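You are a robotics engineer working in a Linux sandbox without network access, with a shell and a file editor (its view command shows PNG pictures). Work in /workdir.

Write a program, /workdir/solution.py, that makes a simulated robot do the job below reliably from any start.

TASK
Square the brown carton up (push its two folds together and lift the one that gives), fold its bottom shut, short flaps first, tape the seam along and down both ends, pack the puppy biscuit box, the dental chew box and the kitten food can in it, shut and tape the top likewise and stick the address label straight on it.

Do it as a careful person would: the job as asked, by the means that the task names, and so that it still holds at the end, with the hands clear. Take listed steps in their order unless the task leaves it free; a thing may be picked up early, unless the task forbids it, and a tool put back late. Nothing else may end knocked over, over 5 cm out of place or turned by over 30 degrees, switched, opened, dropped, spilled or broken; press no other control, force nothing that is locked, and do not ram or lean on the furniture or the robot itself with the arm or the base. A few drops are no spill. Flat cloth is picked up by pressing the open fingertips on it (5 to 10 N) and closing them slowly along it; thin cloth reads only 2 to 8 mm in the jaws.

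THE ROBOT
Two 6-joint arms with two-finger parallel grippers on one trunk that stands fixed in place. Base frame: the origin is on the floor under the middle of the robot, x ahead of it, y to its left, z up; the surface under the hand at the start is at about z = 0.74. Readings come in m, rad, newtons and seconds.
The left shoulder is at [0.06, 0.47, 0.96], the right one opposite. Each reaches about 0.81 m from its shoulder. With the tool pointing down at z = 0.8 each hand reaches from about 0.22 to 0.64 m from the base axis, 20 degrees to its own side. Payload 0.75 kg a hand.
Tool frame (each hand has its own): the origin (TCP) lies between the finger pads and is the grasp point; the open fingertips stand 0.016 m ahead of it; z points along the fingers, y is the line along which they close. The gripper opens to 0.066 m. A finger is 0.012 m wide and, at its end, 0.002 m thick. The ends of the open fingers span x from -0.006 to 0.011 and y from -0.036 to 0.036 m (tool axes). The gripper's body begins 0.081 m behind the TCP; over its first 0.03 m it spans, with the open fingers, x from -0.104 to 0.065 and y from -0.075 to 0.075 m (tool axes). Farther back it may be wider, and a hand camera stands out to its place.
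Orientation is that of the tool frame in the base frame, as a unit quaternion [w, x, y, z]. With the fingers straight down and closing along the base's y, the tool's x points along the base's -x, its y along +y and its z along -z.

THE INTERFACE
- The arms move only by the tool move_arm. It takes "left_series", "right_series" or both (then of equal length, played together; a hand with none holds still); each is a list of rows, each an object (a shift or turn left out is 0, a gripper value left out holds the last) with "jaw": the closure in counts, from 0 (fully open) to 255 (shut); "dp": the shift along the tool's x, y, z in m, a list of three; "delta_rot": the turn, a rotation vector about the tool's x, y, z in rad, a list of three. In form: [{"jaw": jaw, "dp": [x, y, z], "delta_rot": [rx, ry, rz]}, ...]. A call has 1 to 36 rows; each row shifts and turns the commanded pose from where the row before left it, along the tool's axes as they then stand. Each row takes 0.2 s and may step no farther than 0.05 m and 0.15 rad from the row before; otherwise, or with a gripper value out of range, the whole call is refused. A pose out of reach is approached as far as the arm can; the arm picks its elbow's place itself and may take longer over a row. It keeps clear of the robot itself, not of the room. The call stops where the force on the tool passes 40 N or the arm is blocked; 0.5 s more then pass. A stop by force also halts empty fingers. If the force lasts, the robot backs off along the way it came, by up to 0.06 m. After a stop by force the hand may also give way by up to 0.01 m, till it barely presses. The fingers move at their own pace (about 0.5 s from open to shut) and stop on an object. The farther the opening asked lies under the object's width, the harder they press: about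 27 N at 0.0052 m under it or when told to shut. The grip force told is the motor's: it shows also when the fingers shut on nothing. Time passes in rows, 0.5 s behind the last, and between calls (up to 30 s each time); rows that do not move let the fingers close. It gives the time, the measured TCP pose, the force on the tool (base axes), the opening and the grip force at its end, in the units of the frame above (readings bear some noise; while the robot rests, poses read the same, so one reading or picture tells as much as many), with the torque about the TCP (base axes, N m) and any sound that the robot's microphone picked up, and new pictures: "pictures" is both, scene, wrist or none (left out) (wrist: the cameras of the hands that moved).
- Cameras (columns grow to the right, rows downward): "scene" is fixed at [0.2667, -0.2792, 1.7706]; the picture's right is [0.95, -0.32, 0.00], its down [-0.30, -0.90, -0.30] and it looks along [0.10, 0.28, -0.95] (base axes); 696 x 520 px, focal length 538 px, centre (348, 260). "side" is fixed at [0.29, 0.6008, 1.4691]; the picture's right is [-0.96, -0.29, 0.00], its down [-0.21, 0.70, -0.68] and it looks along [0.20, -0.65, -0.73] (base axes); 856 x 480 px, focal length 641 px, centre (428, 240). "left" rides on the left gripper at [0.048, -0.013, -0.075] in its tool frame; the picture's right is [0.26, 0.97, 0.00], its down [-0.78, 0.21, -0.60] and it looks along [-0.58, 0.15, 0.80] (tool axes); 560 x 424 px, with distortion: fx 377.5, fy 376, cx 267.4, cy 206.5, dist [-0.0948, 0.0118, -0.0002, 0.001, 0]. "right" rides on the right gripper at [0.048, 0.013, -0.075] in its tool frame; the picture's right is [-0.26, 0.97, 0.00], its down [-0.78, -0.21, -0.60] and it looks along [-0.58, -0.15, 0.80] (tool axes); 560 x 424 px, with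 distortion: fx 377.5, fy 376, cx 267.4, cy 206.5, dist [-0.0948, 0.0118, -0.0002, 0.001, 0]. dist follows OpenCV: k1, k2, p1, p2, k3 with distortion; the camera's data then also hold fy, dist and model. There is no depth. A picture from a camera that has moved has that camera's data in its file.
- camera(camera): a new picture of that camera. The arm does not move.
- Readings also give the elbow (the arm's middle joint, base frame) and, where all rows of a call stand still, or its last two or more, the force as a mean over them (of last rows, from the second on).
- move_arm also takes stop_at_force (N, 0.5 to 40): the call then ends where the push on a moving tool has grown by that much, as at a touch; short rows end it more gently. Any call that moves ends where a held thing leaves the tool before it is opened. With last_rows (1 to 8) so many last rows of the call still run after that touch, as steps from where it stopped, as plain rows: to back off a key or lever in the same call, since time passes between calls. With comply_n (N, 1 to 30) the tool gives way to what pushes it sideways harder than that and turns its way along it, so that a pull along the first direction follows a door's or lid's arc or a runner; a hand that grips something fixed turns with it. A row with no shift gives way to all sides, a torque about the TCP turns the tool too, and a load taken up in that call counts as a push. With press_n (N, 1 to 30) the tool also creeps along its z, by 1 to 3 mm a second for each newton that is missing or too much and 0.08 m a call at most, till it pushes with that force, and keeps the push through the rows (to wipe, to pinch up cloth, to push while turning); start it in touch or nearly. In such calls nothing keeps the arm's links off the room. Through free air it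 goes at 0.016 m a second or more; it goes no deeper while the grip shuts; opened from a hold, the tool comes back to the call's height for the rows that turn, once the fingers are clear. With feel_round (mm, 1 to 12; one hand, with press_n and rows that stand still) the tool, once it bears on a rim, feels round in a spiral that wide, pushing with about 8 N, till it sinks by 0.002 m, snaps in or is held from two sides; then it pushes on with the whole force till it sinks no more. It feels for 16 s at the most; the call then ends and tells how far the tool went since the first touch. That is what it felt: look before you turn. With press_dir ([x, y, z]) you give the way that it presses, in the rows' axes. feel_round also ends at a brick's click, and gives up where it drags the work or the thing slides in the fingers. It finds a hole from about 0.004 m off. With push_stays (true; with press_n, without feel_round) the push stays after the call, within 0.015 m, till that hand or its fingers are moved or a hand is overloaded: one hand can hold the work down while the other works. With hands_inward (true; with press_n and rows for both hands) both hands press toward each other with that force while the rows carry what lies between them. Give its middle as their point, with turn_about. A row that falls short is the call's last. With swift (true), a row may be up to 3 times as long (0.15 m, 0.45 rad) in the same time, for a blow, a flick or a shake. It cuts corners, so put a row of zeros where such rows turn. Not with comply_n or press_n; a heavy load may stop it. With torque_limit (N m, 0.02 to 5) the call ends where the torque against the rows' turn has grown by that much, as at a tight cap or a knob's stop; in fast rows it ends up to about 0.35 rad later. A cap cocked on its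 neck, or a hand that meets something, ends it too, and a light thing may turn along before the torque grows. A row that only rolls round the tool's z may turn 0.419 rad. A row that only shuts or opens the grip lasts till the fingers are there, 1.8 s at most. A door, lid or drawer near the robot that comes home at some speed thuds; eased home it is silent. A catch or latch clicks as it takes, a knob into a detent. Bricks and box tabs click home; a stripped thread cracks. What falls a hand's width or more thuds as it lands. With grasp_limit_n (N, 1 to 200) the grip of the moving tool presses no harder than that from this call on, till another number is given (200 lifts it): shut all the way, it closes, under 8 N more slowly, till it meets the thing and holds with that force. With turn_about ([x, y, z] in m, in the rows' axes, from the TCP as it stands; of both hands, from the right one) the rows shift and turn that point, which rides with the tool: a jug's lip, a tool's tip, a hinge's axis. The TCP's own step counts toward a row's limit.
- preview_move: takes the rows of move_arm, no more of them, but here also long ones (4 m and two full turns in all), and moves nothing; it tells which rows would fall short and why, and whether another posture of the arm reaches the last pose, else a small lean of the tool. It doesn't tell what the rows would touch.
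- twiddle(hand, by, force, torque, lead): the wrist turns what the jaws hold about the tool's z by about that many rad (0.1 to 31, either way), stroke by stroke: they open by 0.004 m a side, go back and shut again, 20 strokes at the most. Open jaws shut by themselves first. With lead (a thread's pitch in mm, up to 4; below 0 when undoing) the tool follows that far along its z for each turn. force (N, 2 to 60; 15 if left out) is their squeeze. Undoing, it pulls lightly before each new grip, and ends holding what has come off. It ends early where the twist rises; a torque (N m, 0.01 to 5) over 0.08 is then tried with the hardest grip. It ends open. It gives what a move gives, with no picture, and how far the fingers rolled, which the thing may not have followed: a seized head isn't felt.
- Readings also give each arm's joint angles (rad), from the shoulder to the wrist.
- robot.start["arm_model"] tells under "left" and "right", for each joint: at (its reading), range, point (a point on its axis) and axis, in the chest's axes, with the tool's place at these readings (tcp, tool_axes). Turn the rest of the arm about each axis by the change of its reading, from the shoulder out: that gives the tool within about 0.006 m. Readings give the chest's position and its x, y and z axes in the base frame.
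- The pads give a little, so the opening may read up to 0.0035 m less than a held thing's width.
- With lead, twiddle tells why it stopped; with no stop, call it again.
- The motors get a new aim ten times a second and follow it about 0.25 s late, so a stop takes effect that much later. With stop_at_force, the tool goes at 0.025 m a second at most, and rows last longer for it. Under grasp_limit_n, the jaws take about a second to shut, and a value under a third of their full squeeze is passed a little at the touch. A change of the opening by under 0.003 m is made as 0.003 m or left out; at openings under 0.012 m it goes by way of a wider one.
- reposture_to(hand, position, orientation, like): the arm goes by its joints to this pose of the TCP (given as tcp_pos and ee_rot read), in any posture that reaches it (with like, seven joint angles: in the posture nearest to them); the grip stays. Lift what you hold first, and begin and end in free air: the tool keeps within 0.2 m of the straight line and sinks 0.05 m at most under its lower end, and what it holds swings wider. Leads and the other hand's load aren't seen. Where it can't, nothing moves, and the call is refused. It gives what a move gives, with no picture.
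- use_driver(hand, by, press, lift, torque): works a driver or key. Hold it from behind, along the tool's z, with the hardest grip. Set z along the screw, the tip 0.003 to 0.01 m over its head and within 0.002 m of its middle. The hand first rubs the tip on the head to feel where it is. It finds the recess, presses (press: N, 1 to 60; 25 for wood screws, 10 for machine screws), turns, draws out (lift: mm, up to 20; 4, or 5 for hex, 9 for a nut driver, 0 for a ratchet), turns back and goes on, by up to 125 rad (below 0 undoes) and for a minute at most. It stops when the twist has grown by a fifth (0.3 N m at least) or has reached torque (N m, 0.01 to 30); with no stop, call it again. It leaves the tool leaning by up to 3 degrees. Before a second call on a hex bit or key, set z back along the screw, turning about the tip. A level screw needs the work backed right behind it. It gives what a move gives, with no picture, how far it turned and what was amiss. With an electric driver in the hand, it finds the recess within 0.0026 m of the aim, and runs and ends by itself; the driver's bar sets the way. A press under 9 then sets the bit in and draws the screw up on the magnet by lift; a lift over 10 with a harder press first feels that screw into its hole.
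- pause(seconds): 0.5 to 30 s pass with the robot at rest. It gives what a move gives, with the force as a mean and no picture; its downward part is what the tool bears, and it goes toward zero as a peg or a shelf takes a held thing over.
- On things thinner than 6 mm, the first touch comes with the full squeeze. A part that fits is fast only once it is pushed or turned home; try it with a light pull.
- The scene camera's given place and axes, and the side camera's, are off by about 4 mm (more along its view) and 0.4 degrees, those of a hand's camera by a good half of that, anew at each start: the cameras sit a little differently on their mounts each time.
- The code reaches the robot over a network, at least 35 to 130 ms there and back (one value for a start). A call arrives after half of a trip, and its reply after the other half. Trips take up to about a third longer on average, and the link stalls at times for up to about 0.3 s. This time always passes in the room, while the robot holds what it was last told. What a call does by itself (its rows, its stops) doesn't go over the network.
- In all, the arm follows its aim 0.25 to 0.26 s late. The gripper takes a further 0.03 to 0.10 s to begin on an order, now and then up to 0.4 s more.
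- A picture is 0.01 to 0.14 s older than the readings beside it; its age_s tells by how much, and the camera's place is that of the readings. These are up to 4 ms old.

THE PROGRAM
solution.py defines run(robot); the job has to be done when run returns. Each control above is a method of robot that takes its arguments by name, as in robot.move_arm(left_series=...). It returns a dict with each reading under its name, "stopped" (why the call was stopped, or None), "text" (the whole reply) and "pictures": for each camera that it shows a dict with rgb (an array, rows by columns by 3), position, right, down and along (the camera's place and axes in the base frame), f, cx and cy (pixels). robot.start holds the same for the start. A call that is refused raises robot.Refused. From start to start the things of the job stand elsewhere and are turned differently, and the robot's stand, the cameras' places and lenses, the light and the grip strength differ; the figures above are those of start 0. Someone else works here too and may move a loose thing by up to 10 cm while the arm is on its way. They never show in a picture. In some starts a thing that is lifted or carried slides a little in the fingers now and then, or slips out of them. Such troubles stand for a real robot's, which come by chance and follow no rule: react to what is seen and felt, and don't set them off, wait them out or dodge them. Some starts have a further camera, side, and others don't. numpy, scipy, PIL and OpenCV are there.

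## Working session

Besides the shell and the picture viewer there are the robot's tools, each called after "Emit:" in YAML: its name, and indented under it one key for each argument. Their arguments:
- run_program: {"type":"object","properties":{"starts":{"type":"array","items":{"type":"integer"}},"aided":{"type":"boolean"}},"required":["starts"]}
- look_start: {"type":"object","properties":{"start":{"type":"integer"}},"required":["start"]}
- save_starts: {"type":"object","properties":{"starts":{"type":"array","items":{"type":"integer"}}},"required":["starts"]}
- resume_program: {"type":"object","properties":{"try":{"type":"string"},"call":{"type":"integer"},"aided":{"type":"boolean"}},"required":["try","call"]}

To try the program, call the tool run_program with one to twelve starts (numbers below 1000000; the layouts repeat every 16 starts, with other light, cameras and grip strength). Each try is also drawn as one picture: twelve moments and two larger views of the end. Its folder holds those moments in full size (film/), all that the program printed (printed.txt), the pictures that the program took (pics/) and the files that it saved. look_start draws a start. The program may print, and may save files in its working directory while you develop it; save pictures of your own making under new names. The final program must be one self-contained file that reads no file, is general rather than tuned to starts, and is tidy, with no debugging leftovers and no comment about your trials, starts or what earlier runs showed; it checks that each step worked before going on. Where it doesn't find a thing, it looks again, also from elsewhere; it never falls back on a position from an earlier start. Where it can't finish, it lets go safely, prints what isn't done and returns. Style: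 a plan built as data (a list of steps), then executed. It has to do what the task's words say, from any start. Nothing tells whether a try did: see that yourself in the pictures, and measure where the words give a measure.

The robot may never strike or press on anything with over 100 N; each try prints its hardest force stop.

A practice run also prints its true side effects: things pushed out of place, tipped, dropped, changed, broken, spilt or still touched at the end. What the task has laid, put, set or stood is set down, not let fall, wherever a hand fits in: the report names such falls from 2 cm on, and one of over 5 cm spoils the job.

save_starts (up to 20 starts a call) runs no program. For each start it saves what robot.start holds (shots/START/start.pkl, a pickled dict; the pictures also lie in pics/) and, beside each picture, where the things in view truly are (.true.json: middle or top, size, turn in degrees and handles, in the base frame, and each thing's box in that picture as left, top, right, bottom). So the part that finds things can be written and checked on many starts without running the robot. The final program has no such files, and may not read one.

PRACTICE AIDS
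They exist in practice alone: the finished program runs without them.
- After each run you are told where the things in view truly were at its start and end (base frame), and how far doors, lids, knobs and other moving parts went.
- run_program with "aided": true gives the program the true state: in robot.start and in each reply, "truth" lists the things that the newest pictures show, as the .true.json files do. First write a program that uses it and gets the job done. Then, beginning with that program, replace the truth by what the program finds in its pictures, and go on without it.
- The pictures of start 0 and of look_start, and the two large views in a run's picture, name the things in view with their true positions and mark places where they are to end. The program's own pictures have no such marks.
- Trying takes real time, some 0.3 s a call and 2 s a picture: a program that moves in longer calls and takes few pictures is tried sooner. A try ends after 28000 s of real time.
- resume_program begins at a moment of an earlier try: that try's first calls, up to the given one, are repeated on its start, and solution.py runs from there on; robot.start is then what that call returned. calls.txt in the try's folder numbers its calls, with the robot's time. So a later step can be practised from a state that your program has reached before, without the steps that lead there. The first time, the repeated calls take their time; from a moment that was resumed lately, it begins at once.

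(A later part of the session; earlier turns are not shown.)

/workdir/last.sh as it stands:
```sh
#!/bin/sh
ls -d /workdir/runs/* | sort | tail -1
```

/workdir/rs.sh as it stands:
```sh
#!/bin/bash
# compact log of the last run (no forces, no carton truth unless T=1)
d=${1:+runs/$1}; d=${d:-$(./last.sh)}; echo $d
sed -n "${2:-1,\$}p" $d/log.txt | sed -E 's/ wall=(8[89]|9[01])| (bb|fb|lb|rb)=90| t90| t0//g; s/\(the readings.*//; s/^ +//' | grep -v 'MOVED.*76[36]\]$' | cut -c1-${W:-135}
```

```bash
cd /workdir && ls runs/136_start34 | head -20; ls runs/136_start34/film; ./rs.sh 136_start115 95,245 | cut -c1-200 | grep -v '^\.\[' | head -90
```

```text
calls.txt
film
film.png
grip200.pkl
grip253.pkl
log.txt
look113.pkl
look116.pkl
look129.pkl
look147.pkl
look156.pkl
look166.pkl
look185.pkl
look187.pkl
look205.pkl
look233.pkl
look238.pkl
look240.pkl
look258.pkl
look287.pkl
00_0s.png
01_118s.png
02_174s.png
03_326s.png
04_467s.png
05_670s.png
06_783s.png
07_856s.png
08_885s.png
09_925s.png
10_936s.png
11_955s.png
runs/136_start115
plan scripts 2.2 
plan folding_long_flaps 2.2 
see[160] brown carton q0.72/1 [368,-132] [-27,90,87,52,87,51] err[-8,-2,1] -0.8 | C[336,-207,876] y-26 bb=52 fb=52 lb=89 rb=89 
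STEP 5 tape the bottom [160] t=372.3
plan scripts 0.0 
plan taking_the_gun 0.0 swivel:5
see[162] tape gun q0.77/5 [363,-592] 1 err[-19,0] -2.1 z0.769
plan taking_the_gun 0.0 
see[164] tape gun q0.77/1 [364,-592] 1 err[-18,0] -1.7 z0.769
g[170] goal[253,-390,-81] m[4,3,4] true[426,-327,-69] off[2,1,2] p0 F[0,1,-5] w22 lm[0,-2,11] 
plan showing_the_gun 0.0 
grip[177] [34,5,15] 36.3 sw2.2 q0.50 err handle[-12,-5,1] centre[-13,-5,1]
plan holding_shut 0.0 
g[179] goal[122,16,265] m[0,4,0] true[105,-26,75] off[0,0,0] p0 F[-2,-4,-7] w22 lm[-1,-3,2] 
g[180] goal[123,17,265] m[0,4,0] true[106,-25,75] off[0,0,0] p0 F[-3,-4,-6] w22 lm[-1,1,-2] 
see[182] brown carton q0.83/1 [369,-135] [-27,90,90,89,90,91] err[-6,-4,1] -0.9 | C[335,-208,876] y-26 
plan taping 0.0 
g[184] goal[148,0,144] m[3,2,-3] true[159,14,141] off[0,0,0] p0 F[0,0,-2] w22 lm[-1,1,-3] 
g[185] goal[136,0,144] m[-7,2,5] true[142,16,149] off[-2,-1,2] p6 F[9,3,-2] w22 lm[-1,1,-3] rip
g[186] goal[136,0,179] m[-13,5,11] true[138,18,189] off[-7,-1,2] p6 F[4,0,-2] w22 lm[-1,1,-3] rip
g[187] goal[108,0,212] m[-6,2,6] true[103,7,212] off[-7,-1,2] p0 F[2,3,-2] w22 lm[-1,2,-2] 
g[188] goal[85,0,201] m[1,-3,3] true[86,-2,199] off[-2,-2,-2] p8 F[3,1,4] w22 lm[0,2,-2] rip
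g[189] goal[52,0,201] m[0,-3,1] true[55,-3,199] off[-3,-1,3] p8 F[3,4,3] w22 lm[0,2,-2] 
g[190] goal[18,0,201] m[-1,-2,-1] true[27,-4,199] off[-3,1,1] p8 F[1,3,4] w22 lm[0,2,-2] rip
g[191] goal[-15,0,201] m[2,0,-3] true[-1,-2,199] off[-2,3,-1] p8 F[2,2,3] w22 lm[0,2,-2] rip
g[192] goal[-15,0,201] m[0,2,-4] true[-2,0,200] off[-3,3,-3] p8 F[1,2,6] w22 lm[2,2,-1] 
g[194] goal[-15,0,201] m[0,2,-4] true[-2,-3,200] off[-3,3,-3] p8 F[0,0,5] w22 lm[-3,0,0] 
g[195] goal[-55,0,202] m[5,0,-9] true[-32,-2,199] off[-3,3,-3] p8 F[1,-1,6] w22 lm[-3,-1,0] rip
g[196] goal[-95,0,202] m[-4,3,-17] true[-81,9,201] off[-7,3,-9] p8 F[1,-2,0] w22 lm[-3,-1,0] rip, rip, rip
g[198] goal[-148,0,175] m[-4,2,-18] true[-172,26,167] off[-4,1,-15] p0 F[4,-2,-5] w22 lm[-4,-1,0] rip
g[199] goal[-136,0,175] m[23,-3,2] true[-133,23,187] off[-1,0,-2] p7 F[-2,2,-6] w22 lm[-4,-1,0] 
g[200] goal[-148,0,169] m[0,3,-1] true[-168,27,179] off[-1,0,-2] p0 F[2,-2,-2] w22 lm[-4,-1,0] 
g[201] goal[-136,0,169] m[26,-7,3] true[-130,20,181] off[-1,-2,-2] p9 F[-4,4,-6] w22 lm[-4,-1,0] 
g[202] goal[-148,0,164] m[-1,1,0] true[-170,25,173] off[-1,-2,-2] p0 F[2,-2,-3] w22 lm[-4,-1,0] 
g[203] goal[-136,0,164] m[26,-8,3] true[-130,17,176] off[0,-3,-2] p11 F[-6,2,-6] w22 lm[-4,-1,0] rip
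g[205] goal[-246,0,224] m[-1,2,4] true[-227,7,241] off[0,-3,-2] p0 F[2,-1,-6] w22 lm[-1,-1,3] snap
plan laying_the_gun_down 0.0 
see[215] tape gun q0.77/1 [342,-581] -2 err[-18,1] -2.2 z0.769
see[220] brown carton q0.62/1 [367,-127] [-27,90,90,77,90,57] err[-7,-3,1] -0.9 | C[334,-201,876] y-26 
CHECK FAILED
plan scripts 0.0 
plan taking_the_gun 0.0 
see[222] tape gun q0.80/1 [341,-580] -2 err[-19,2] -2.3 z0.769
g[228] goal[233,-398,-81] m[3,-1,3] true[411,-350,-69] off[0,-1,2] p0 F[0,0,-6] w22 lm[-1,1,5] 
plan showing_the_gun 0.0 
grip[235] [32,6,15] 36.3 sw1.8 q0.25 err handle[-12,-5,1] centre[-13,-5,1]
plan holding_shut 0.0 
g[237] goal[126,23,454] m[1,5,0] true[112,-15,261] off[0,0,0] p0 F[-1,-2,-6] w22 lm[-1,-2,1] 
g[238] goal[126,23,454] m[1,6,-1] true[112,-14,261] off[0,0,0] p0 F[-1,-2,-6] w22 lm[-4,2,-3] 
see[240] brown carton q0.72/1 [366,-133] [-27,90,90,78,90,56] err[-7,-4,1] | 
plan taping 0.0 
g[242] goal[148,0,144] m[3,3,-1] true[159,17,145] off[0,0,0] p0 F[1,0,-2] w22 lm[-5,1,-1] 
g[243] goal[136,0,144] m[-8,1,3] true[142,17,148] off[-2,-2,1] p7 F[9,4,-2] w22 lm[-5,1,-1] rip
g[244] goal[136,0,179] m[-15,4,7] true[141,19,184] off[-8,-2,1] p7 F[5,0,-4] w23 lm[-5,1,-2] rip
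g[245] goal[108,0,212] m[-7,1,3] true[102,11,210] off[-8,-2,1] p0 F[2,5,-3] w22 lm[-5,1,-2] 
g[246] goal[85,0,201] m[-1,-3,3] true[85,2,199] off[-3,-3,-1] p8 F[3,2,6] w22 lm[-5,1,-2] rip, rip
g[247] goal[52,0,201] m[0,-2,2] true[57,1,199] off[-2,-1,3] p8 F[2,2,5] w22 lm[-5,1,-2] rip
g[248] goal[18,0,201] m[-1,-3,-1] true[27,-1,199] off[-2,1,2] p8 F[1,4,3] w22 lm[-5,1,-2] rip
g[249] goal[-15,0,201] m[3,0,-3] true[1,1,199] off[-2,3,-1] p8 F[2,3,3] w22 lm[-5,1,-2] rip
g[250] goal[-15,0,201] m[-2,3,-3] true[-2,5,199] off[-4,3,-3] p8 F[1,2,6] w22 lm[1,2,-1] 
g[252] goal[-15,0,201] m[-1,2,-4] true[-3,4,199] off[-4,3,-3] p8 F[0,1,5] w22 lm[-4,1,0] 
g[253] goal[-55,0,202] m[4,2,-9] true[-31,8,200] off[-4,3,-3] p8 F[3,-2,3] w22 lm[-4,0,0] rip
g[254] goal[-95,0,202] m[-5,1,-16] true[-82,14,201] off[-7,1,-9] p8 F[2,-2,0] w22 lm[-4,0,-1] rip, rip
g[256] goal[-149,0,175] m[-2,4,-14] true[-169,31,172] off[-3,1,-15] p0 F[3,-1,-3] w22 lm[-4,0,0] rip
g[257] goal[-136,0,175] m[25,-7,1] true[-129,23,188] off[-2,-2,-5] p9 F[-4,3,-6] w22 lm[-4,0,0] 
g[258] goal[-149,0,169] m[-2,0,-2] true[-170,27,178] off[-2,-2,-5] p0 F[4,-2,-2] w22 lm[-4,0,0] 
g[259] goal[-136,0,169] m[26,-5,2] true[-131,23,179] off[-1,-2,-4] p10 F[-6,3,-8] w22 lm[-4,0,-2] 
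g[260] goal[-149,0,164] m[-1,1,-1] true[-170,29,171] off[-1,-2,-4] p0 F[3,-2,-3] w22 lm[-4,0,-1] 
g[261] goal[-136,0,164] m[26,-6,3] true[-130,22,174] off[0,-3,-3] p12 F[-7,3,-6] w22 lm[-4,0,-1] 
g[263] goal[-247,0,224] m[-1,1,3] true[-227,11,240] off[0,-3,-3] p0 F[1,-2,-6] w22 lm[-2,-1,4] snap
plan laying_the_gun_down 0.0 
see[273] tape gun q0.77/1 [341,-581] -3 err[-18,1] -1.8 z0.769
see[278] brown carton q0.62/1 [365,-126] [-27,90,90,77,90,57] err[-7,-3,1] -1.0 | C[332,-200,876] y-26 
CHECK FAILED
plan scripts 0.0 
plan taking_the_gun 0.0 
see[280] tape gun q0.77/1 [341,-581] -3 err[-18,1] -1.8 z0.769
g[286] goal[236,-399,-81] m[4,1,3] true[415,-353,-69] off[0,0,1] p0 F[0,0,-5] w22 lm[-2,1,4] 
plan showing_the_gun 0.0 
grip[293] [31,5,15] 36.3 sw1.9 q0.25 err handle[-12,-6,3] centre[-13,-5,2]
plan holding_shut 0.0 
g[295] goal[126,23,454] m[1,5,-1] true[112,-15,259] off[0,0,0] p0 F[-1,-2,-6] w22 lm[0,-1,2] 
g[296] goal[126,23,454] m[1,5,-1] true[112,-17,260] off[0,0,0] p0 F[-1,-2,-6] w22 lm[-5,1,-3] 
see[298] brown carton q0.72/1 [364,-131] [-27,90,90,77,90,57] err[-6,-4,1] | 
plan taping 0.0 
g[300] goal[149,0,144] m[2,1,-3] true[161,16,141] off[0,0,0] p0 F[0,1,-2] w22 lm[-6,0,-2] 
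g[301] goal[136,0,144] m[-14,3,3] true[143,17,145] off[-1,-1,2] p8 F[10,4,-3] w23 lm[-6,0,-2] rip
g[302] goal[136,0,179] m[-24,3,6] true[142,19,179] off[-14,-1,2] p8 F[7,0,-7] w24 lm[-6,1,-2] rip
g[303] goal[108,0,211] m[-13,1,5] true[96,15,210] off[-14,-1,2] p0 F[2,3,-2] w22 lm[-6,0,-2] 
```

View /workdir/runs/136_start115/film.png

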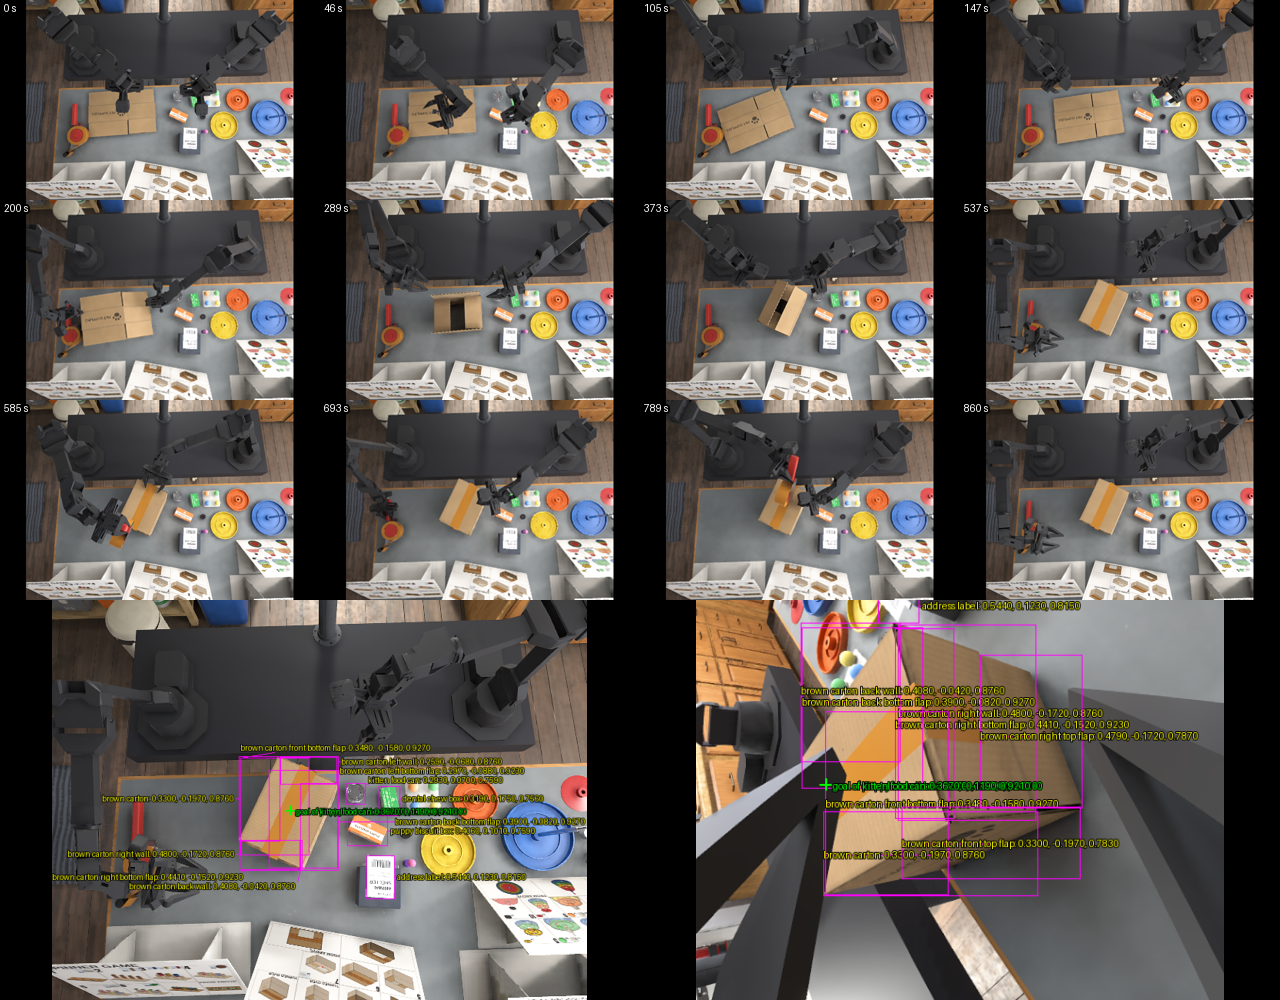

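```bash
cd /workdir && cat dev/hooks.py | head -150; ls runs/136_start115/pics | tail -50 | tr '\n' ' '
```

```text
# ======== development hooks
import pickle, builtins, time, zlib, base64, traceback
np.set_printoptions(suppress=True, precision=3, linewidth=220)
_log = open('log.txt', 'w')
def print(*a, **k):
    builtins.print(*a, file=_log, **k); _log.flush()
def mm(v): return str(np.round(1000 * np.asarray(v)).astype(int).tolist()).replace(' ', '')
def ints(v): return str(np.round(np.asarray(v)).astype(int).tolist()).replace(' ', '')
class Link:
    def __init__(s, robot, n=0): s._r = robot; s.start = robot.start; s.n = n; s.Refused = robot.Refused; s.last = robot.start; s.truth = {}; s.t = 0; s.seen = {}; s.sounds = []
    def __getattr__(s, name):
        f = getattr(s._r, name)
        def call(**k):
            r = f(**k); s.n += 1; s.t = r.get('time', s.t)
            if name != 'camera': s.truth = {}; s.last = r
            s.truth.update({t['name']: t for t in r.get('truth', [])})
            for n, t in s.truth.items():
                if 'centre' in t and not n.startswith('brown carton'):
                    c = vec(*t['centre'])
                    if n in s.seen and np.linalg.norm(c - s.seen[n]) > 0.012 and c[2] < 0.79 and s.seen[n][2] < 0.79: print(f'   MOVED [{s.n}] {n} {mm(s.seen[n])}->{mm(c)}')
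                    s.seen[n] = c
            for l in r['text'].split('\n'):
                if name != 'camera' and ':' in l and not any(w in l.split(':')[0] for w in ('time','tcp_pos','ee_rot','wrist_force','moment','width','finger_force','joint angles','elbow','chest','allow a turn','stops so far','mean force','truth')):
                    if l.startswith('heard'): s.sounds.append(l[7:40])
                    else: print('   TXT', s.n, l[:150])
            return r
        return call
def carton_truth(T):
    o = ''
    if 'brown carton' in T: c = T['brown carton']; o = f"C{mm(c['centre'])} y{c['yaw']:.0f} t{c['tilt']} "
    w = [t['now'] for n, t in sorted(T.items()) if n.startswith('brown carton') and n.endswith('wall') and 'now' in t and 'back' not in n]
    if w: o += f'wall={w[0]:.0f} ' if w[0] > 5 else f'wall={w[0]:.1f} '
    for n, t in sorted(T.items()):
        if n.startswith('brown carton') and n.endswith('flap') and abs(t['now']) > 2.5: o += ''.join(w[0] for w in n.split()[2:4]) + f"={t['now']:.0f} "
    return o
def versus(job, thing):
    T = job.robot.link.truth
    if thing.name == 'brown carton':
        P = np.array([p.T[:3, 3] for p in thing.parts]); d = []
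        for n, t in T.items():
            if n == 'brown carton' or n.startswith('brown carton') and n.endswith('wall'): e = P[::3] - t['centre']; d.append(e[np.linalg.norm(e, axis=1).argmin()])
        o = f'{mm(thing.state[:2])} {ints(deg(thing.state[2:]))}'
        if d: o += f' err{mm(np.mean(d, 0))}'
        if 'brown carton' in T: o += f" {wrap(deg(thing.state[2]) - T['brown carton']['yaw'], 90):.1f}"
        return o + ' | ' + carton_truth(T)
    t = T.get('red tape gun' if 'gun' in thing.name else thing.name); o = f'{mm(thing.state[:2])} {deg(thing.state[2]):.0f}'
    if t is None: return o
    c = t['handles'][0] if 'gun' in thing.name else t['centre']
    return o + f" err{mm(thing.state[:2] - c[:2])} {wrap(deg(thing.state[2]) - t['yaw'], 90):.1f} z{c[2]} t{t.get('tilt')}"
JOB = []
def packed(v): return {k: cv2.imencode('.jpg', x, [1, 97])[1] if k == 'rgb' else cv2.imencode('.png', x)[1] if k == 'clear' else x for k, x in v.__dict__.items() if k != 'maps'}
_refine, _locate, _weigh, _move, _find, _survey = refine, locate, Job.weigh, Robot.move, Job.find, Job.survey
QS = []
def refine(*a):
    r = _refine(*a); QS.append(r[1:]); return r
def locate(thing, views, *a, **k):
    QS.clear(); j = JOB[0]; before = thing.state is not None and pickle.loads(pickle.dumps(snapshot(j))); ok = _locate(thing, views, *a, **k)
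    print(f"  see[{j.robot.link.n}] {thing.name[:12]} q{max(QS)[1]:.2f}/{len(QS)} " + (versus(j, thing) if ok else 'NOT FOUND ' + carton_truth(j.robot.link.truth)))
    if KEEP or not ok: pickle.dump(dict(views=[packed(v) for v in views], truth=j.robot.link.truth, name=thing.name, state=snapshot(j), before=before), open(f'look{j.robot.link.n}.pkl', 'wb'))
    return ok
def weigh(s, write, choices, *a, **k):
    c, v = _weigh(s, write, choices, *a, **k)
    print(f"  plan {getattr(write, 'func', write).__name__} {c:.1f}", ' '.join(f'{n}:{x}' for n, x in v.items() if x != choices[n][0])); return c, v
MARKS = {}; SPLIT = SNAP = False; SPLITS = (); NOW = [0]
def move(s, *legs, **k):
    if (SPLIT or NOW[0] in SPLITS) and len(legs) > 1: return all([move(s, l, **k) for l in legs])
    try: return _move(s, *legs, **k)
    finally:
        if legs[0].get('speed') != 1:
            L = s.link; hs = [h for h in HANDS if s.arm[h].push.any() or any(h in l or h in l.get('jaws', ()) for l in legs)]
            g, extra = L.truth.get('red tape gun'), ''
            if g and s.right.load.thing is JOB[0].gun and g['centre'][2] > 0.82:
                G = s.right.pose @ inv(s.right.load.grip); h = vec(*g['handles'][0]); d = unit(vec(*g['centre']) - h); e = G[:3, :3] @ unit([0.094, 0.0168, 0])
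                P = h + rot(np.cross(e, d)) @ G[:3, :3] @ (ROLLER - 0.029 * Z); K = inv(JOB[0].carton.frame)
                if 'brown carton' in L.truth:
                    c = L.truth['brown carton']; yaw = JOB[0].carton.state[2]; yaw += rad(wrap(c['yaw'] - deg(yaw), 90)); o = vec(*c['centre']) - JOB[0].carton.frame[:3, 3]
                    K = inv(pose(vec(*c['centre']) - np.sign(o @ rz(yaw)[:, 1]) * 0.087 * rz(yaw)[:, 1] + 0.053 * Z, rz(yaw)))
                print(f"   g[{L.n}] goal{mm(apply(K, apply(s.right.goal, s.right.load.touch)))} m{mm(K[:3, :3] @ s.right.miss)} true{mm(apply(K, P))} off{mm(K[:3, :3] @ s.right.offset)} p{np.linalg.norm(s.right.push):.0f} F{ints(K[:3, :3] @ L.last['right_wrist_force'])} w{1000 * s.right.width:.0f} lm{mm(s.left.miss)}", ','.join(L.sounds)); L.sounds.clear(); hs = None
            if hs is not None: print(f"   .[{L.n}]", ' '.join(f"{h[0]}{mm(apply(s.arm[h].goal, s.arm[h].load.touch))} m{mm(s.arm[h].miss)} F{ints(L.last[h + '_wrist_force'])} w{1000 * s.arm[h].width:.0f}" for h in hs if h in legs[-1] or h in legs[-1].get('jaws', ()) or h in legs[-1].get('push', ()) or not any(o in legs[-1] or o in legs[-1].get('jaws', ()) for o in HANDS)), carton_truth(L.truth), ','.join(L.sounds)); L.sounds.clear()
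            MARKS[f'c{L.n}'] = pickle.loads(pickle.dumps(snapshot(JOB[0])))
            if SNAP: L.camera(camera=JOB[0].eyes.fixed[-1])
Job.weigh, Robot.move = weigh, move
_measure_grip = measure_grip
def measure_grip(job):
    state = _measure_grip(job); grip = gun_grip(*state); job.robot.link.camera(camera='scene'); g = job.robot.link.truth.get('red tape gun'); G = job.robot.right.pose @ inv(grip)
    print(f"  grip[{job.robot.link.n}] {mm(grip[:3, 3])} {state[0]:.1f} sw{state[3]:.1f} q{max(QS[-5:])[1]:.2f}", g and f"err handle{mm(apply(G, 0.029 * Z) - g['handles'][0])} centre{mm(apply(G, [0.094, 0.0168, 0.029]) - g['centre'])}")
    pickle.dump(dict(views=[packed(v) for v in job.views], truth=job.robot.link.truth, tool=job.robot.right.pose, state=snapshot(job)), open(f'grip{job.robot.link.n}.pkl', 'wb'))
    return state
def snapshot(job):
    return dict(things=[{k: v for k, v in t.__dict__.items() if k not in ('own', 'doubts', 'halo')} for t in [job.carton, job.gun, job.label] + job.goods], names=[t.name for t in job.things], edge=job.edge, gun_place=job.gun_place,
                arms={h: {k: v for k, v in a.__dict__.items() if k != 'load'} for h, a in job.robot.arm.items()}, loads={h: (a.load.thing and a.load.thing.name, {k: v for k, v in a.load.__dict__.items() if k not in ('thing', 'parts')}) for h, a in job.robot.arm.items()}, grip_limit=job.robot.grip_limit, trim=job.eyes.trim, mount=job.eyes.mount, fixed=job.eyes.fixed, n=job.robot.link.n)
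def restore(job, S):
    for t, d in zip([job.carton, job.gun, job.label] + job.goods, S['things']): t.__dict__.update({k: v for k, v in d.items() if k not in ('slot', 'sure', 'mass', 'centre', 'halo')})
    job.things = [t for t in job.things if t.name in S['names']]; job.edge = S['edge']; job.gun_place = S.get('gun_place', job.gun.frame); job.furnish()
    for h in HANDS: job.robot.arm[h].__dict__.update(S['arms'][h])
    for h, (name, d) in S.get('loads', {}).items():
        l = job.robot.arm[h].load; l.__dict__.update(d); l.thing = next((t for t in job.things if t.name == name), None); l.parts = placed(inv(l.grip), l.thing.own) if l.thing else []
    job.robot.grip_limit = S.get('grip_limit', FULL_GRIP)
    job.eyes.trim, job.eyes.mount, job.eyes.fixed = S['trim'], S['mount'], S['fixed']
KEEP, FIRST, LAST, STATE0 = True, 0, 99, None
def run(robot):
    S = pickle.loads(zlib.decompress(base64.b64decode(STATE0))) if STATE0 else None
    link = Link(robot, S['n'] if S else 0)
    if S:
        pics = {c: dict(rgb=np.zeros((4, 4, 3)), right=X, down=Y, along=Z, position=Z, f=1, cx=1, cy=1) for c in HANDS}
        link.start = dict(robot.start, pictures=pics)
    job = Job(link); JOB.append(job); states = {}
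    if S: restore(job, S)
    try:
        if 'experiment' in globals(): experiment(job)
        for k, step in enumerate(PLAN):
            if not FIRST <= k <= LAST: continue
            if k: states[k] = pickle.loads(pickle.dumps(snapshot(job))); pickle.dump(states, open('state.pkl', 'wb'))
            NOW[0] = k; print(f'STEP {k} {step.what} [{link.n}] t={link.t}')
            if not carry_out(job, step._replace(done=lambda job, done=step.done: done(job) or print('  CHECK FAILED'))): print('NOT DONE', step.what); break
        else:
            states[min(LAST, len(PLAN) - 1) + 1] = snapshot(job); pickle.dump(states, open('state.pkl', 'wb')); print('ALL DONE')
    except Exception:
        print(traceback.format_exc()[-1500:])
    pickle.dump({**states, **MARKS}, open('state.pkl', 'wb'))
    print(f'END [{link.n}] t={link.t}')
252_right.json 252_right.png 253_scene.json 253_scene.png 254_side.json 254_side.png 256_right.json 256_right.png 267_left.json 267_left.png 269_left.json 269_left.png 270_scene.json 270_scene.png 274_scene.json 274_scene.png 275_side.json 275_side.png 311_right.json 311_right.png 313_left.json 313_left.png 314_right.json 314_right.png 315_scene.json 315_scene.png 316_side.json 316_side.png 318_right.json 318_right.png 328_left.json 328_left.png 330_left.json 330_left.png 331_scene.json 331_scene.png 335_scene.json 335_scene.png 336_side.json 336_side.png 370_right.json 370_right.png 372_left.json 372_left.png 373_right.json 373_right.png 374_scene.json 374_scene.png 375_side.json 375_side.png 
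```

```bash
cd /workdir && cat dev/v2.py; sed -n 1,140p src/d_things.py
```

```text
exec(open('/workdir/dev/off.py').read())
ims=[]
for f in sys.argv[1:]:
    f,_,ks=f.partition('@'); d=pickle.load(open('/workdir/runs/'+f+'.pkl','rb')); V=[view_of(v) for v in d['views']]
    ims+=[cv2.resize(V[int(k)].rgb[...,::-1],(520,390)) for k in ks or '0']
sheet(ims,3)


# ---------------------------------------------------------------- the things and how they are found

LONG, WIDE, HIGH, FLAP, BOARD = 0.24, 0.17, 0.101, 0.086, 0.004
SHORT_HINGE, LONG_HINGE = 0.047, 0.051
TAPE_TAIL = 0.045
ROLLER, ROLLER_RADIUS = vec(0.238, -0.031, 0.029), 0.0125
GUN_PLATE = [block((0.058, 0.16), (-0.017, 0.045), (0, 0.003))]
LABEL_LENGTH, LABEL_WIDTH, FEEDER_HEIGHT = 0.114, 0.076, 0.075
CHANCE, FINEST, GLARE = 0.2, 0.0007, math.log(3 * 235 + 60)
CORNERS = np.array(list(itertools.product((-1, 1), repeat=3)) * 2)
OCTAGONS = np.array([(math.cos(a), math.sin(a), z) for a in np.arange(8) * math.pi / 4 for z in (-1, 1)])


class Thing:
    """A rigid thing that stands at the state x, y, yaw. It looks the same after each period of yaw.

    Its halo is room round its thin parts that the hands keep out of.
    """

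    def __init__(self, name, parts, period, sure=0.45, mass=0.1, centre=(0, 0, 0.02), halo=()):
        self.name, self.own, self.period, self.sure, self.mass, self.centre = name, parts, period, sure, mass, centre
        self.state, self.lift, self.spread = None, 0.0, vec(0.008, 0.008, 0.1 if period else 0)
        self.doubts, self.halo = [], halo

    def shape(self, state):
        return placed(shifted(spot(*state[:3]), self.lift * Z), self.own)

    def variants(self, state):
        """Other states worth a try, too far off to be reached by small changes."""
        return []

    @property
    def parts(self):
        return [] if self.state is None else self.shape(self.state)

    @property
    def frame(self):
        return spot(*self.state[:3])

    def move_to(self, T):
        self.state[:3] = T[0, 3], T[1, 3], math.atan2(T[1, 0], T[0, 0])

    def at(self, x, y, yaw):
        """The same thing at another place."""
        other = copy.deepcopy(self)
        other.state[:3] = x, y, yaw
        return other

    def fall(self, T, lift):
        """It has dropped from about the pose T on to something lift high."""
        self.doubt()
        self.move_to(T)
        self.lift = lift

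    def doubt(self):
        """Before its state is changed: till it is seen again, it may also have stayed as it is."""
        doubts, self.doubts = self.doubts, []
        self.doubts = [copy.deepcopy(self)] + doubts


class Good(Thing):
    """A box or a can that is to be packed, if it can be, at the slot (x, y) of the carton."""

    def __init__(self, name, size, colour, slot):
        (x, y, z), self.size, self.colour, self.slot = vec(*size) / 2, vec(*size), colour, slot
        if x == y:
            super().__init__(name, [drum(0, 0, x, (0, 1.3 * z), colour), drum(0, 0, x, (1.3 * z, 2 * z))], 0, 0.55)
        elif x == z:
            super().__init__(name, placed(pose(z * Z, rx(math.pi / 2)), [drum(0, 0, x, (-y, y), colour)]), math.pi)
        else:
            super().__init__(name, [block((-x, x), (-y, y), (0, 2 * z), colour)], math.pi)

    def fall(self, T, lift):
        """It may have landed on its side; a can then points any way."""
        super().fall(T, lift)
        for turn in (0,) if self.period else (-1, 0, 1):
            self.doubts.append(Good(self.name, self.size[[0, 2, 1]], self.colour, self.slot))
            self.doubts[-1].state, self.doubts[-1].lift = self.state + turn * Z, lift


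class Carton(Thing):
    """The state is x, y, yaw, the angle between its walls and the angles of the upper flaps.

    Walls and flaps are counted round from the +x end, so the even ones are the short ones.
    """

    def __init__(self):
        super().__init__("brown carton", None, 2 * math.pi, 0.42)
        self.stance, self.loose = "lying", ()
        self.spread = vec(0.008, 0.008, 0.06, 0, 0, 0, 0, 0)

    @property
    def middle(self):
        """The height of the middle of the walls while it stands."""
        return LONG_HINGE + (FLAP if self.stance == "on flaps" else BOARD / 2)

    @property
    def top(self):
        """The height of its shut top."""
        return self.middle + LONG_HINGE + BOARD / 2

    def body(self, state):
        if self.stance != "lying":
            return shifted(spot(*state[:3]), self.middle * Z)
        return spot(*state[:3]) @ pose(R=rx(math.pi / 2)) @ pose(WIDE / 2 * rz(state[3])[:, 0] + BOARD * Y)

    def shape(self, state):
        a, b = LONG / 2 * X, WIDE / 2 * rz(state[3])[:, 0]
        lower, parts = math.pi / 2 if self.stance == "on bottom" else 0, []
        for k, (centre, along) in enumerate(((a, b), (b, -a), (-a, -b), (-b, a))):
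            half = np.linalg.norm(along)
            wall = pose(centre, rz(math.atan2(along[1], along[0]))) @ pose(-BOARD / 2 * Y)
            parts.append(Part(wall, vec(half, BOARD / 2, HIGH / 2), "card", False))
            for up, angle in ((1, state[4 + k]), (-1, lower)):
                hinge = wall @ pose(up * (LONG_HINGE if k % 2 else SHORT_HINGE) * Z, rx(-up * angle))
                parts.append(Part(hinge @ pose(up * FLAP / 2 * Z), vec(half - 0.003, BOARD / 2, FLAP / 2), "card", False))
        return placed(self.body(state), parts)

    def flap(self, k, angle=None):
        """The part that is an upper flap, as it stands or at an angle in degrees."""
        return self.shape(self.state if angle is None else np.where(np.arange(8) == 4 + k, rad(angle), self.state))[3 * k + 1]

    def expect(self, flaps=None, skew=None, loose=()):
        """Tell the angles (degrees) that it should have now, and for some of them the others that they may have."""
        if flaps is not None:
            self.state[4:] = rad(flaps)
        if skew is not None:
            self.state[3] = rad(skew)
        self.loose, self.spread[3:] = loose, 0
        for k, _ in loose:
            self.spread[k] = 0.06 if k == 3 else 0.12

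    def surrounds(self, point):
        x, y, _ = apply(inv(self.frame), point)
        return self.stance == "on bottom" and abs(x) < LONG / 2 and abs(y) < WIDE / 2

    def variants(self, state):
        return [[np.where(np.arange(8) == k, rad(angle), state) for angle in angles] for k, angles in self.loose
```

```bash
cd /workdir && python3 dev/v2.py 136_start115/look220@0123; sed -n 141,375p src/d_things.py
```

```text
                if angles]


def gun():
    return Thing("tape gun", placed(pose(0.029 * Z), [
        block((-0.055, 0.072), (-0.011, 0.011), (-0.014, 0.014), "red"),
        drum(0.132, 0.030, 0.054, (-0.024, 0.024), "orange"), drum(0.132, 0.030, 0.037, (-0.024, 0.026), "red"),
        drum(ROLLER[0], ROLLER[1], ROLLER_RADIUS, (-0.025, 0.025), "dark")]),
        2 * math.pi, mass=0.45, centre=(0.12, 0.02, 0.029))


def label():
    x, y, z = LABEL_LENGTH / 2, LABEL_WIDTH / 2, FEEDER_HEIGHT
    return Thing("address label", [block((-x, x), (-y, y), (z, z + 0.0005), "white"),
                                   block((-0.033, 0.085), (-0.06, 0.06), (0, z), "dark")], 2 * math.pi, 0.3,
                 halo=[block((-x - 0.009, x), (-y - 0.009, y + 0.009), (z - 0.013, z + 0.013)),
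                       block((-0.04, 0.092), (-0.067, 0.067), (0, z + 0.007))])


def outline(solid, eye):
    """Points along the parts' edges: the part's number, and the point and the edge's direction in its frame."""
    step, found = np.clip(solid.half.max() / 12, 0.004, 0.009), []
    for k, half in enumerate(solid.half):
        edges = []
        if solid.round[k]:
            angles = np.linspace(0, 2 * math.pi, math.ceil(2 * math.pi * half[0] / step), endpoint=False)
            ring = np.column_stack([np.cos(angles), np.sin(angles), 0 * angles])
            edges += [((ring + up * Z) * half, np.cross(Z, ring)) for up in (-1, 1)]
            x, y, _ = apply(inv(solid.T[k]), eye)
            flank = math.acos(min(1, half[0] / math.hypot(x, y)))
            lines = [(2, rz(math.atan2(y, x) + side * flank)[:, 0]) for side in (-1, 1)]
        else:
            lines = [(axis, np.roll(vec(0, u, v), axis)) for axis in range(3) for u in (-1, 1) for v in (-1, 1)]
        for axis, corner in lines:
            count, way = int(2 * half[axis] / step), np.eye(3)[axis]
            marks = (2 * np.arange(count)[:, None] + 1) / max(count, 1) - 1
            edges.append(((corner + marks * way) * half, np.tile(way, (count, 1))))
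        points, ways = (np.vstack(column) for column in zip(*edges))
        found.append((np.full(len(points), k), points, ways))
    return (np.concatenate(column) for column in zip(*found))


def evidence(view, solids, others, reach):
    """For each edge point of solids[0] in sight: how much the picture looks like that edge at each step across it,
    and by how many steps the edge moves across in the further solids. A step is a pixel, or more from close by."""
    solid, eye = solids[0], view.T[:3, 3]
    part, local, way = outline(solid, eye)
    points = np.einsum("nij,nj->ni", solid.T[part, :3, :3], local) + solid.T[part, :3, 3]
    px, far = view.project(points), np.linalg.norm(points - eye, axis=1)
    along = view.project(points + 0.001 * np.einsum("nij,nj->ni", solid.T[part, :3, :3], way)) - px
    keep = (sample(view.clear, px[None])[0] > 0) & ((points - eye) @ view.T[:3, 2] > 0.02)
    keep &= np.linalg.norm(along, axis=1) * far > 0.0003 * view.f[0]
    for blocker in [solid] + others:
        keep[keep] = blocker.entries(eye, unit(points[keep] - eye)).min(0) > far[keep] - 0.0006
    if keep.sum() < 4:
        return None
    grain = max(1, FINEST * view.f[0] / np.median(far[keep]))
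    part, local, px, along = part[keep], local[keep], px[keep], grain * unit(along[keep])
    across = along @ np.array([[0, 1], [-1, 0]])
    moves = [((view.project(np.einsum("nij,nj->ni", s.T[part, :3, :3], local) + s.T[part, :3, 3]) - px) * across).sum(1)
             / grain ** 2 for s in solids]
    line = px[:, None] + np.arange(-reach - 3, reach + 4)[:, None] * across[:, None]
    tone = np.log(sum(sample(view.rgb, line + shift * along[:, None]).astype(np.float32) for shift in (-1.5, 0, 1.5)) + 60)
    step = np.linalg.norm(tone[:, 4:-2] - tone[:, 2:-4], axis=2) + 1e-6
    peak = maximum_filter1d(step, 5)
    value = step ** 2 / (peak ** 2 + 0.1 ** 2)
    shown, glare = {colour: view.shows(colour, line) for colour in set(solid.colour)}, tone.max(2) > GLARE
    for side, window in ((-1, slice(0, -6)), (1, slice(6, None))):
        entries = solid.entries(eye, view.rays(px + 3 * side * across) @ view.T[:3, :3].T)
        beside = np.where(np.isfinite(entries.min(0)), solid.colour[entries.argmin(0)], "")
        for colour, shows in shown.items():
            inside, outside = beside == colour, (beside == "") & (solid.colour[part] == colour) & (colour != "any")
            value[inside] *= 0.2 + 0.8 * np.maximum(shows, glare * (colour != "dark"))[inside, window]
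            value[outside] *= 1 - 0.6 * shows[outside, window]
    clear = sample(view.clear, line) > 0
    value[~(clear[:, :-6] & clear[:, 6:])] = CHANCE
    return value, np.array(moves).T[:, 1:]


def agreement(shape, state, views, others):
    """By how much the pictures show a shape's edges better than chance, summed, and how well on average."""
    found = [evidence(view, [Solid(shape(state))], others, 2) for view in views]
    values = np.concatenate([value.max(1) for value, _ in filter(None, found)] + [np.zeros(10)])
    return (values - 1.5 * CHANCE).sum(), values.mean()


def fit(shape, start, spread, views, others, levels=((1, 2.5), (0.4, 1.3), (0.15, 0.8))):
    """The state near the start at which the shape's edges lie best on those of the pictures."""
    state, free, random = start.copy(), np.flatnonzero(spread), np.random.default_rng(0)
    for width, blur in levels:
        solids = [Solid(shape(state + 0.02 * change)) for change in np.vstack([0 * spread, np.diag(spread)[free]])]
        reach = round(4 + 36 * width)
        found = list(filter(None, (evidence(view, solids, others, reach) for view in views)))
        if not found:
            break
        value, moves = (np.vstack(column) for column in zip(*found))
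        value = gaussian_filter1d(value, blur, mode="nearest") * math.sqrt(blur) - CHANCE
        rows = np.tile(np.arange(len(value), dtype=np.float32), (120, 1))
        moves, best, gone = (moves / 0.02).astype(np.float32), np.zeros(len(free)), (state - start)[free] / spread[free]
        for size in width * np.geomspace(1.5, 0.08, 6 + 2 * len(free)):
            tries = best + size * random.normal(size=(120, len(free))) * (random.random((120, len(free))) < 0.5)
            tries[0] = best
            score = cv2.remap(value, tries.astype(np.float32) @ moves.T + reach, rows, cv2.INTER_LINEAR).sum(1)
            best = tries[np.argmax(score - 0.5 * ((tries + gone) ** 2).sum(1))]
        state[free] += best * spread[free]
    return state


def showing(views, colour, points):
    """For each row of a table of points, the share of them that the pictures show in a colour."""
    shown, seen = np.zeros((2, len(points)))
    for view in views:
        px = view.project(points)
        clear = sample(view.clear, px) * ((points - view.T[:3, 3]) @ view.T[:3, 2] > 0.02)
        shown, seen = shown + (view.shows(colour, px) * clear).sum(1), seen + clear.sum(1)
    return shown / (seen + points.shape[1])


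def coloured(parts):
    return [part for part in parts if part.colour not in ("any", "dark")]


def silhouetting(thing, views, some_state):
    """A function that tells for a state how much more the thing's silhouettes hold of its colours than of others."""
    colour = "+".join(sorted({part.colour for part in coloured(thing.shape(some_state))}))
    tints = []
    for view in views:
        px = np.stack(np.meshgrid(*[np.arange(0, size, 4) for size in view.clear.shape[::-1]]), -1)
        tint = view.shows(colour.replace("+white", ""), px) - 0.5
        if "+white" in colour:
            tint = 2 * np.maximum(tint, 0) + 0.3 * view.shows(colour, px) - 0.3
        tints.append(tint * sample(view.clear, px))

    def held(state):
        solid, total = Solid([part for part in thing.shape(state) if part.colour != "dark"]), 0
        corners = np.where(solid.round[:, None, None], OCTAGONS, CORNERS) * solid.half[:, None]
        corners = corners @ solid.T[:, :3, :3].transpose(0, 2, 1) + solid.T[:, None, :3, 3]
        for view, tint in zip(views, tints):
            mask, middle = np.zeros(tint.shape, np.uint8), corners.mean((0, 1)) - view.T[:3, 3]
            if middle @ view.T[:3, 2] > 0.03:
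                for hull, own in zip((view.project(corners) / 4).round().astype(np.int32), solid.colour):
                    cv2.fillConvexPoly(mask, cv2.convexHull(hull), int(own != "any"))
                total += tint[mask > 0].sum() * np.linalg.norm(middle) / view.f[0]
        return total

    return held


def climb(score, state, spread, steps):
    """A better state by random steps that get smaller. Returns its score and the state."""
    random, best = np.random.default_rng(0), score(state)
    for size in np.geomspace(1, 0.2, steps):
        other = state + size * spread * random.normal(size=len(state)) * (random.random(len(state)) < 0.6)
        best, state = max((best, state), (score(other), other), key=lambda pair: pair[0])
    return best, state


def likely_states(thing, state, views, reach, turn):
    """A few states within a reach and a turn of a state, at which the pictures show the thing's colours."""
    parts = coloured(placed(inv(spot(*state[:3])), thing.shape(state)))
    points = np.random.default_rng(0).permutation(skin(parts, 0.02))[:24]
    colour = "+".join(sorted({part.colour for part in parts})).replace("+white", "")
    places = np.array(list(itertools.product(*(np.arange(c - r, c + r, 0.012) for c, r in zip(state, reach)), [TABLE])))
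    span = min(2 * turn, thing.period)
    yaws = state[2] + span * np.linspace(-0.5, 0.5, math.ceil(span / 0.4) + 1)
    scores = np.array([showing(views, colour, places[:, None] + points @ rz(yaw).T) for yaw in yaws])
    states = [state, *itertools.chain(*thing.variants(state))]
    for _ in range(12):
        k, n = np.unravel_index(scores.argmax(), scores.shape)
        states.append(np.concatenate([places[n, :2], [yaws[k]], state[3:]]))
        scores[max(k - 1, 0):k + 2, np.linalg.norm(places - places[n], axis=1) < 0.045] = -1
    score, spread = silhouetting(thing, views, state), thing.spread * np.where(np.arange(len(state)) == 3, 5, 2.5)
    for steps, keep in ((30, 6), (100, 4)):
        found, states = sorted((climb(score, state, spread, steps) for state in states), key=lambda pair: -pair[0]), []
        for _, state in found:
            if len(states) < keep and all((np.abs(state - other) > 1.5 * spread).any() for other in states):
                states.append(state)
    return states


def best_views(views, parts, count=5):
    """The pictures that show the most of some parts."""
    points = skin(parts, 0.03)

    def shown(view):
        depth = (points - view.T[:3, 3]) @ view.T[:3, 2]
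        return (sample(view.clear, view.project(points)[None])[0] * (depth > 0.02) / np.maximum(depth, 0.3)).sum()

    return sorted(views, key=shown, reverse=True)[:count]


def refine(thing, state, views, others):
    """The thing's best state near a state, how strongly the pictures speak for it and how well it fits."""
    views = best_views(views, thing.shape(state))
    if thing.variants(state):
        state = fit(thing.shape, state, thing.spread, views, others, ((1, 2.5), (0.3, 1.0)))
        for k in range(len(thing.variants(state))):
            state = max([state] + thing.variants(state)[k], key=lambda s: agreement(thing.shape, s, views, others))
    state = fit(thing.shape, state, thing.spread, views, others)
    return (state, *agreement(thing.shape, state, views, others))


def search(thing, views, others, near, reach, turn):
    """As refine, for the thing's best state where it is believed to be, or else round there or round near."""
    found = [] if near is not None else [refine(thing, thing.state, views, others)]
    if found and found[0][2] >= thing.sure + 0.12:
        return found[0]

    def credible(state, _, quality):
        """Another place has to show the thing clearly better, and very well where something else is believed to be."""
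        if found and found[0][2] >= thing.sure and np.linalg.norm((state - found[0][0])[:2]) > 0.05:
            return quality > max(found[0][2] + 0.15, 0.65)
        return quality > 0.7 or all(other.distances(skin(thing.shape(state), 0.02)).min() > -0.01 for other in others)

    rivals = [refine(thing, state, views, others)
              for state in likely_states(thing, thing.state if near is None else near, views, reach, turn)]
    return max(found + [rival for rival in rivals if credible(*rival)] or [(None, -math.inf, 0)],
               key=lambda result: result[1])


def locate(thing, views, others, near=None, reach=(0.12, 0.12), turn=0.6):
    """Find a thing in pictures and settle the doubts about it. Returns whether it was found."""
    others = [Solid(others)] if others else []
    found = [(guess, *search(guess, views, others, near, reach, turn)) for guess in [thing] + thing.doubts]
    guess, state, _, quality = max(found, key=lambda result: result[2])
    if quality >= thing.sure:
        vars(thing).update(vars(guess), state=state, doubts=[])
    return quality >= thing.sure


def table_edge(views):
    """How far ahead the table's grey top begins, behind its wooden rim."""
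    xs = np.arange(0.17, 0.34, 0.003)
    lines = np.array([[(x, y, TABLE) for y in np.linspace(-0.45, 0.3, 60)] for x in xs])
    return xs[np.argmax(showing(views, "grey", lines + 0.006 * X) * showing(views, "card", lines - 0.005 * X))]
```

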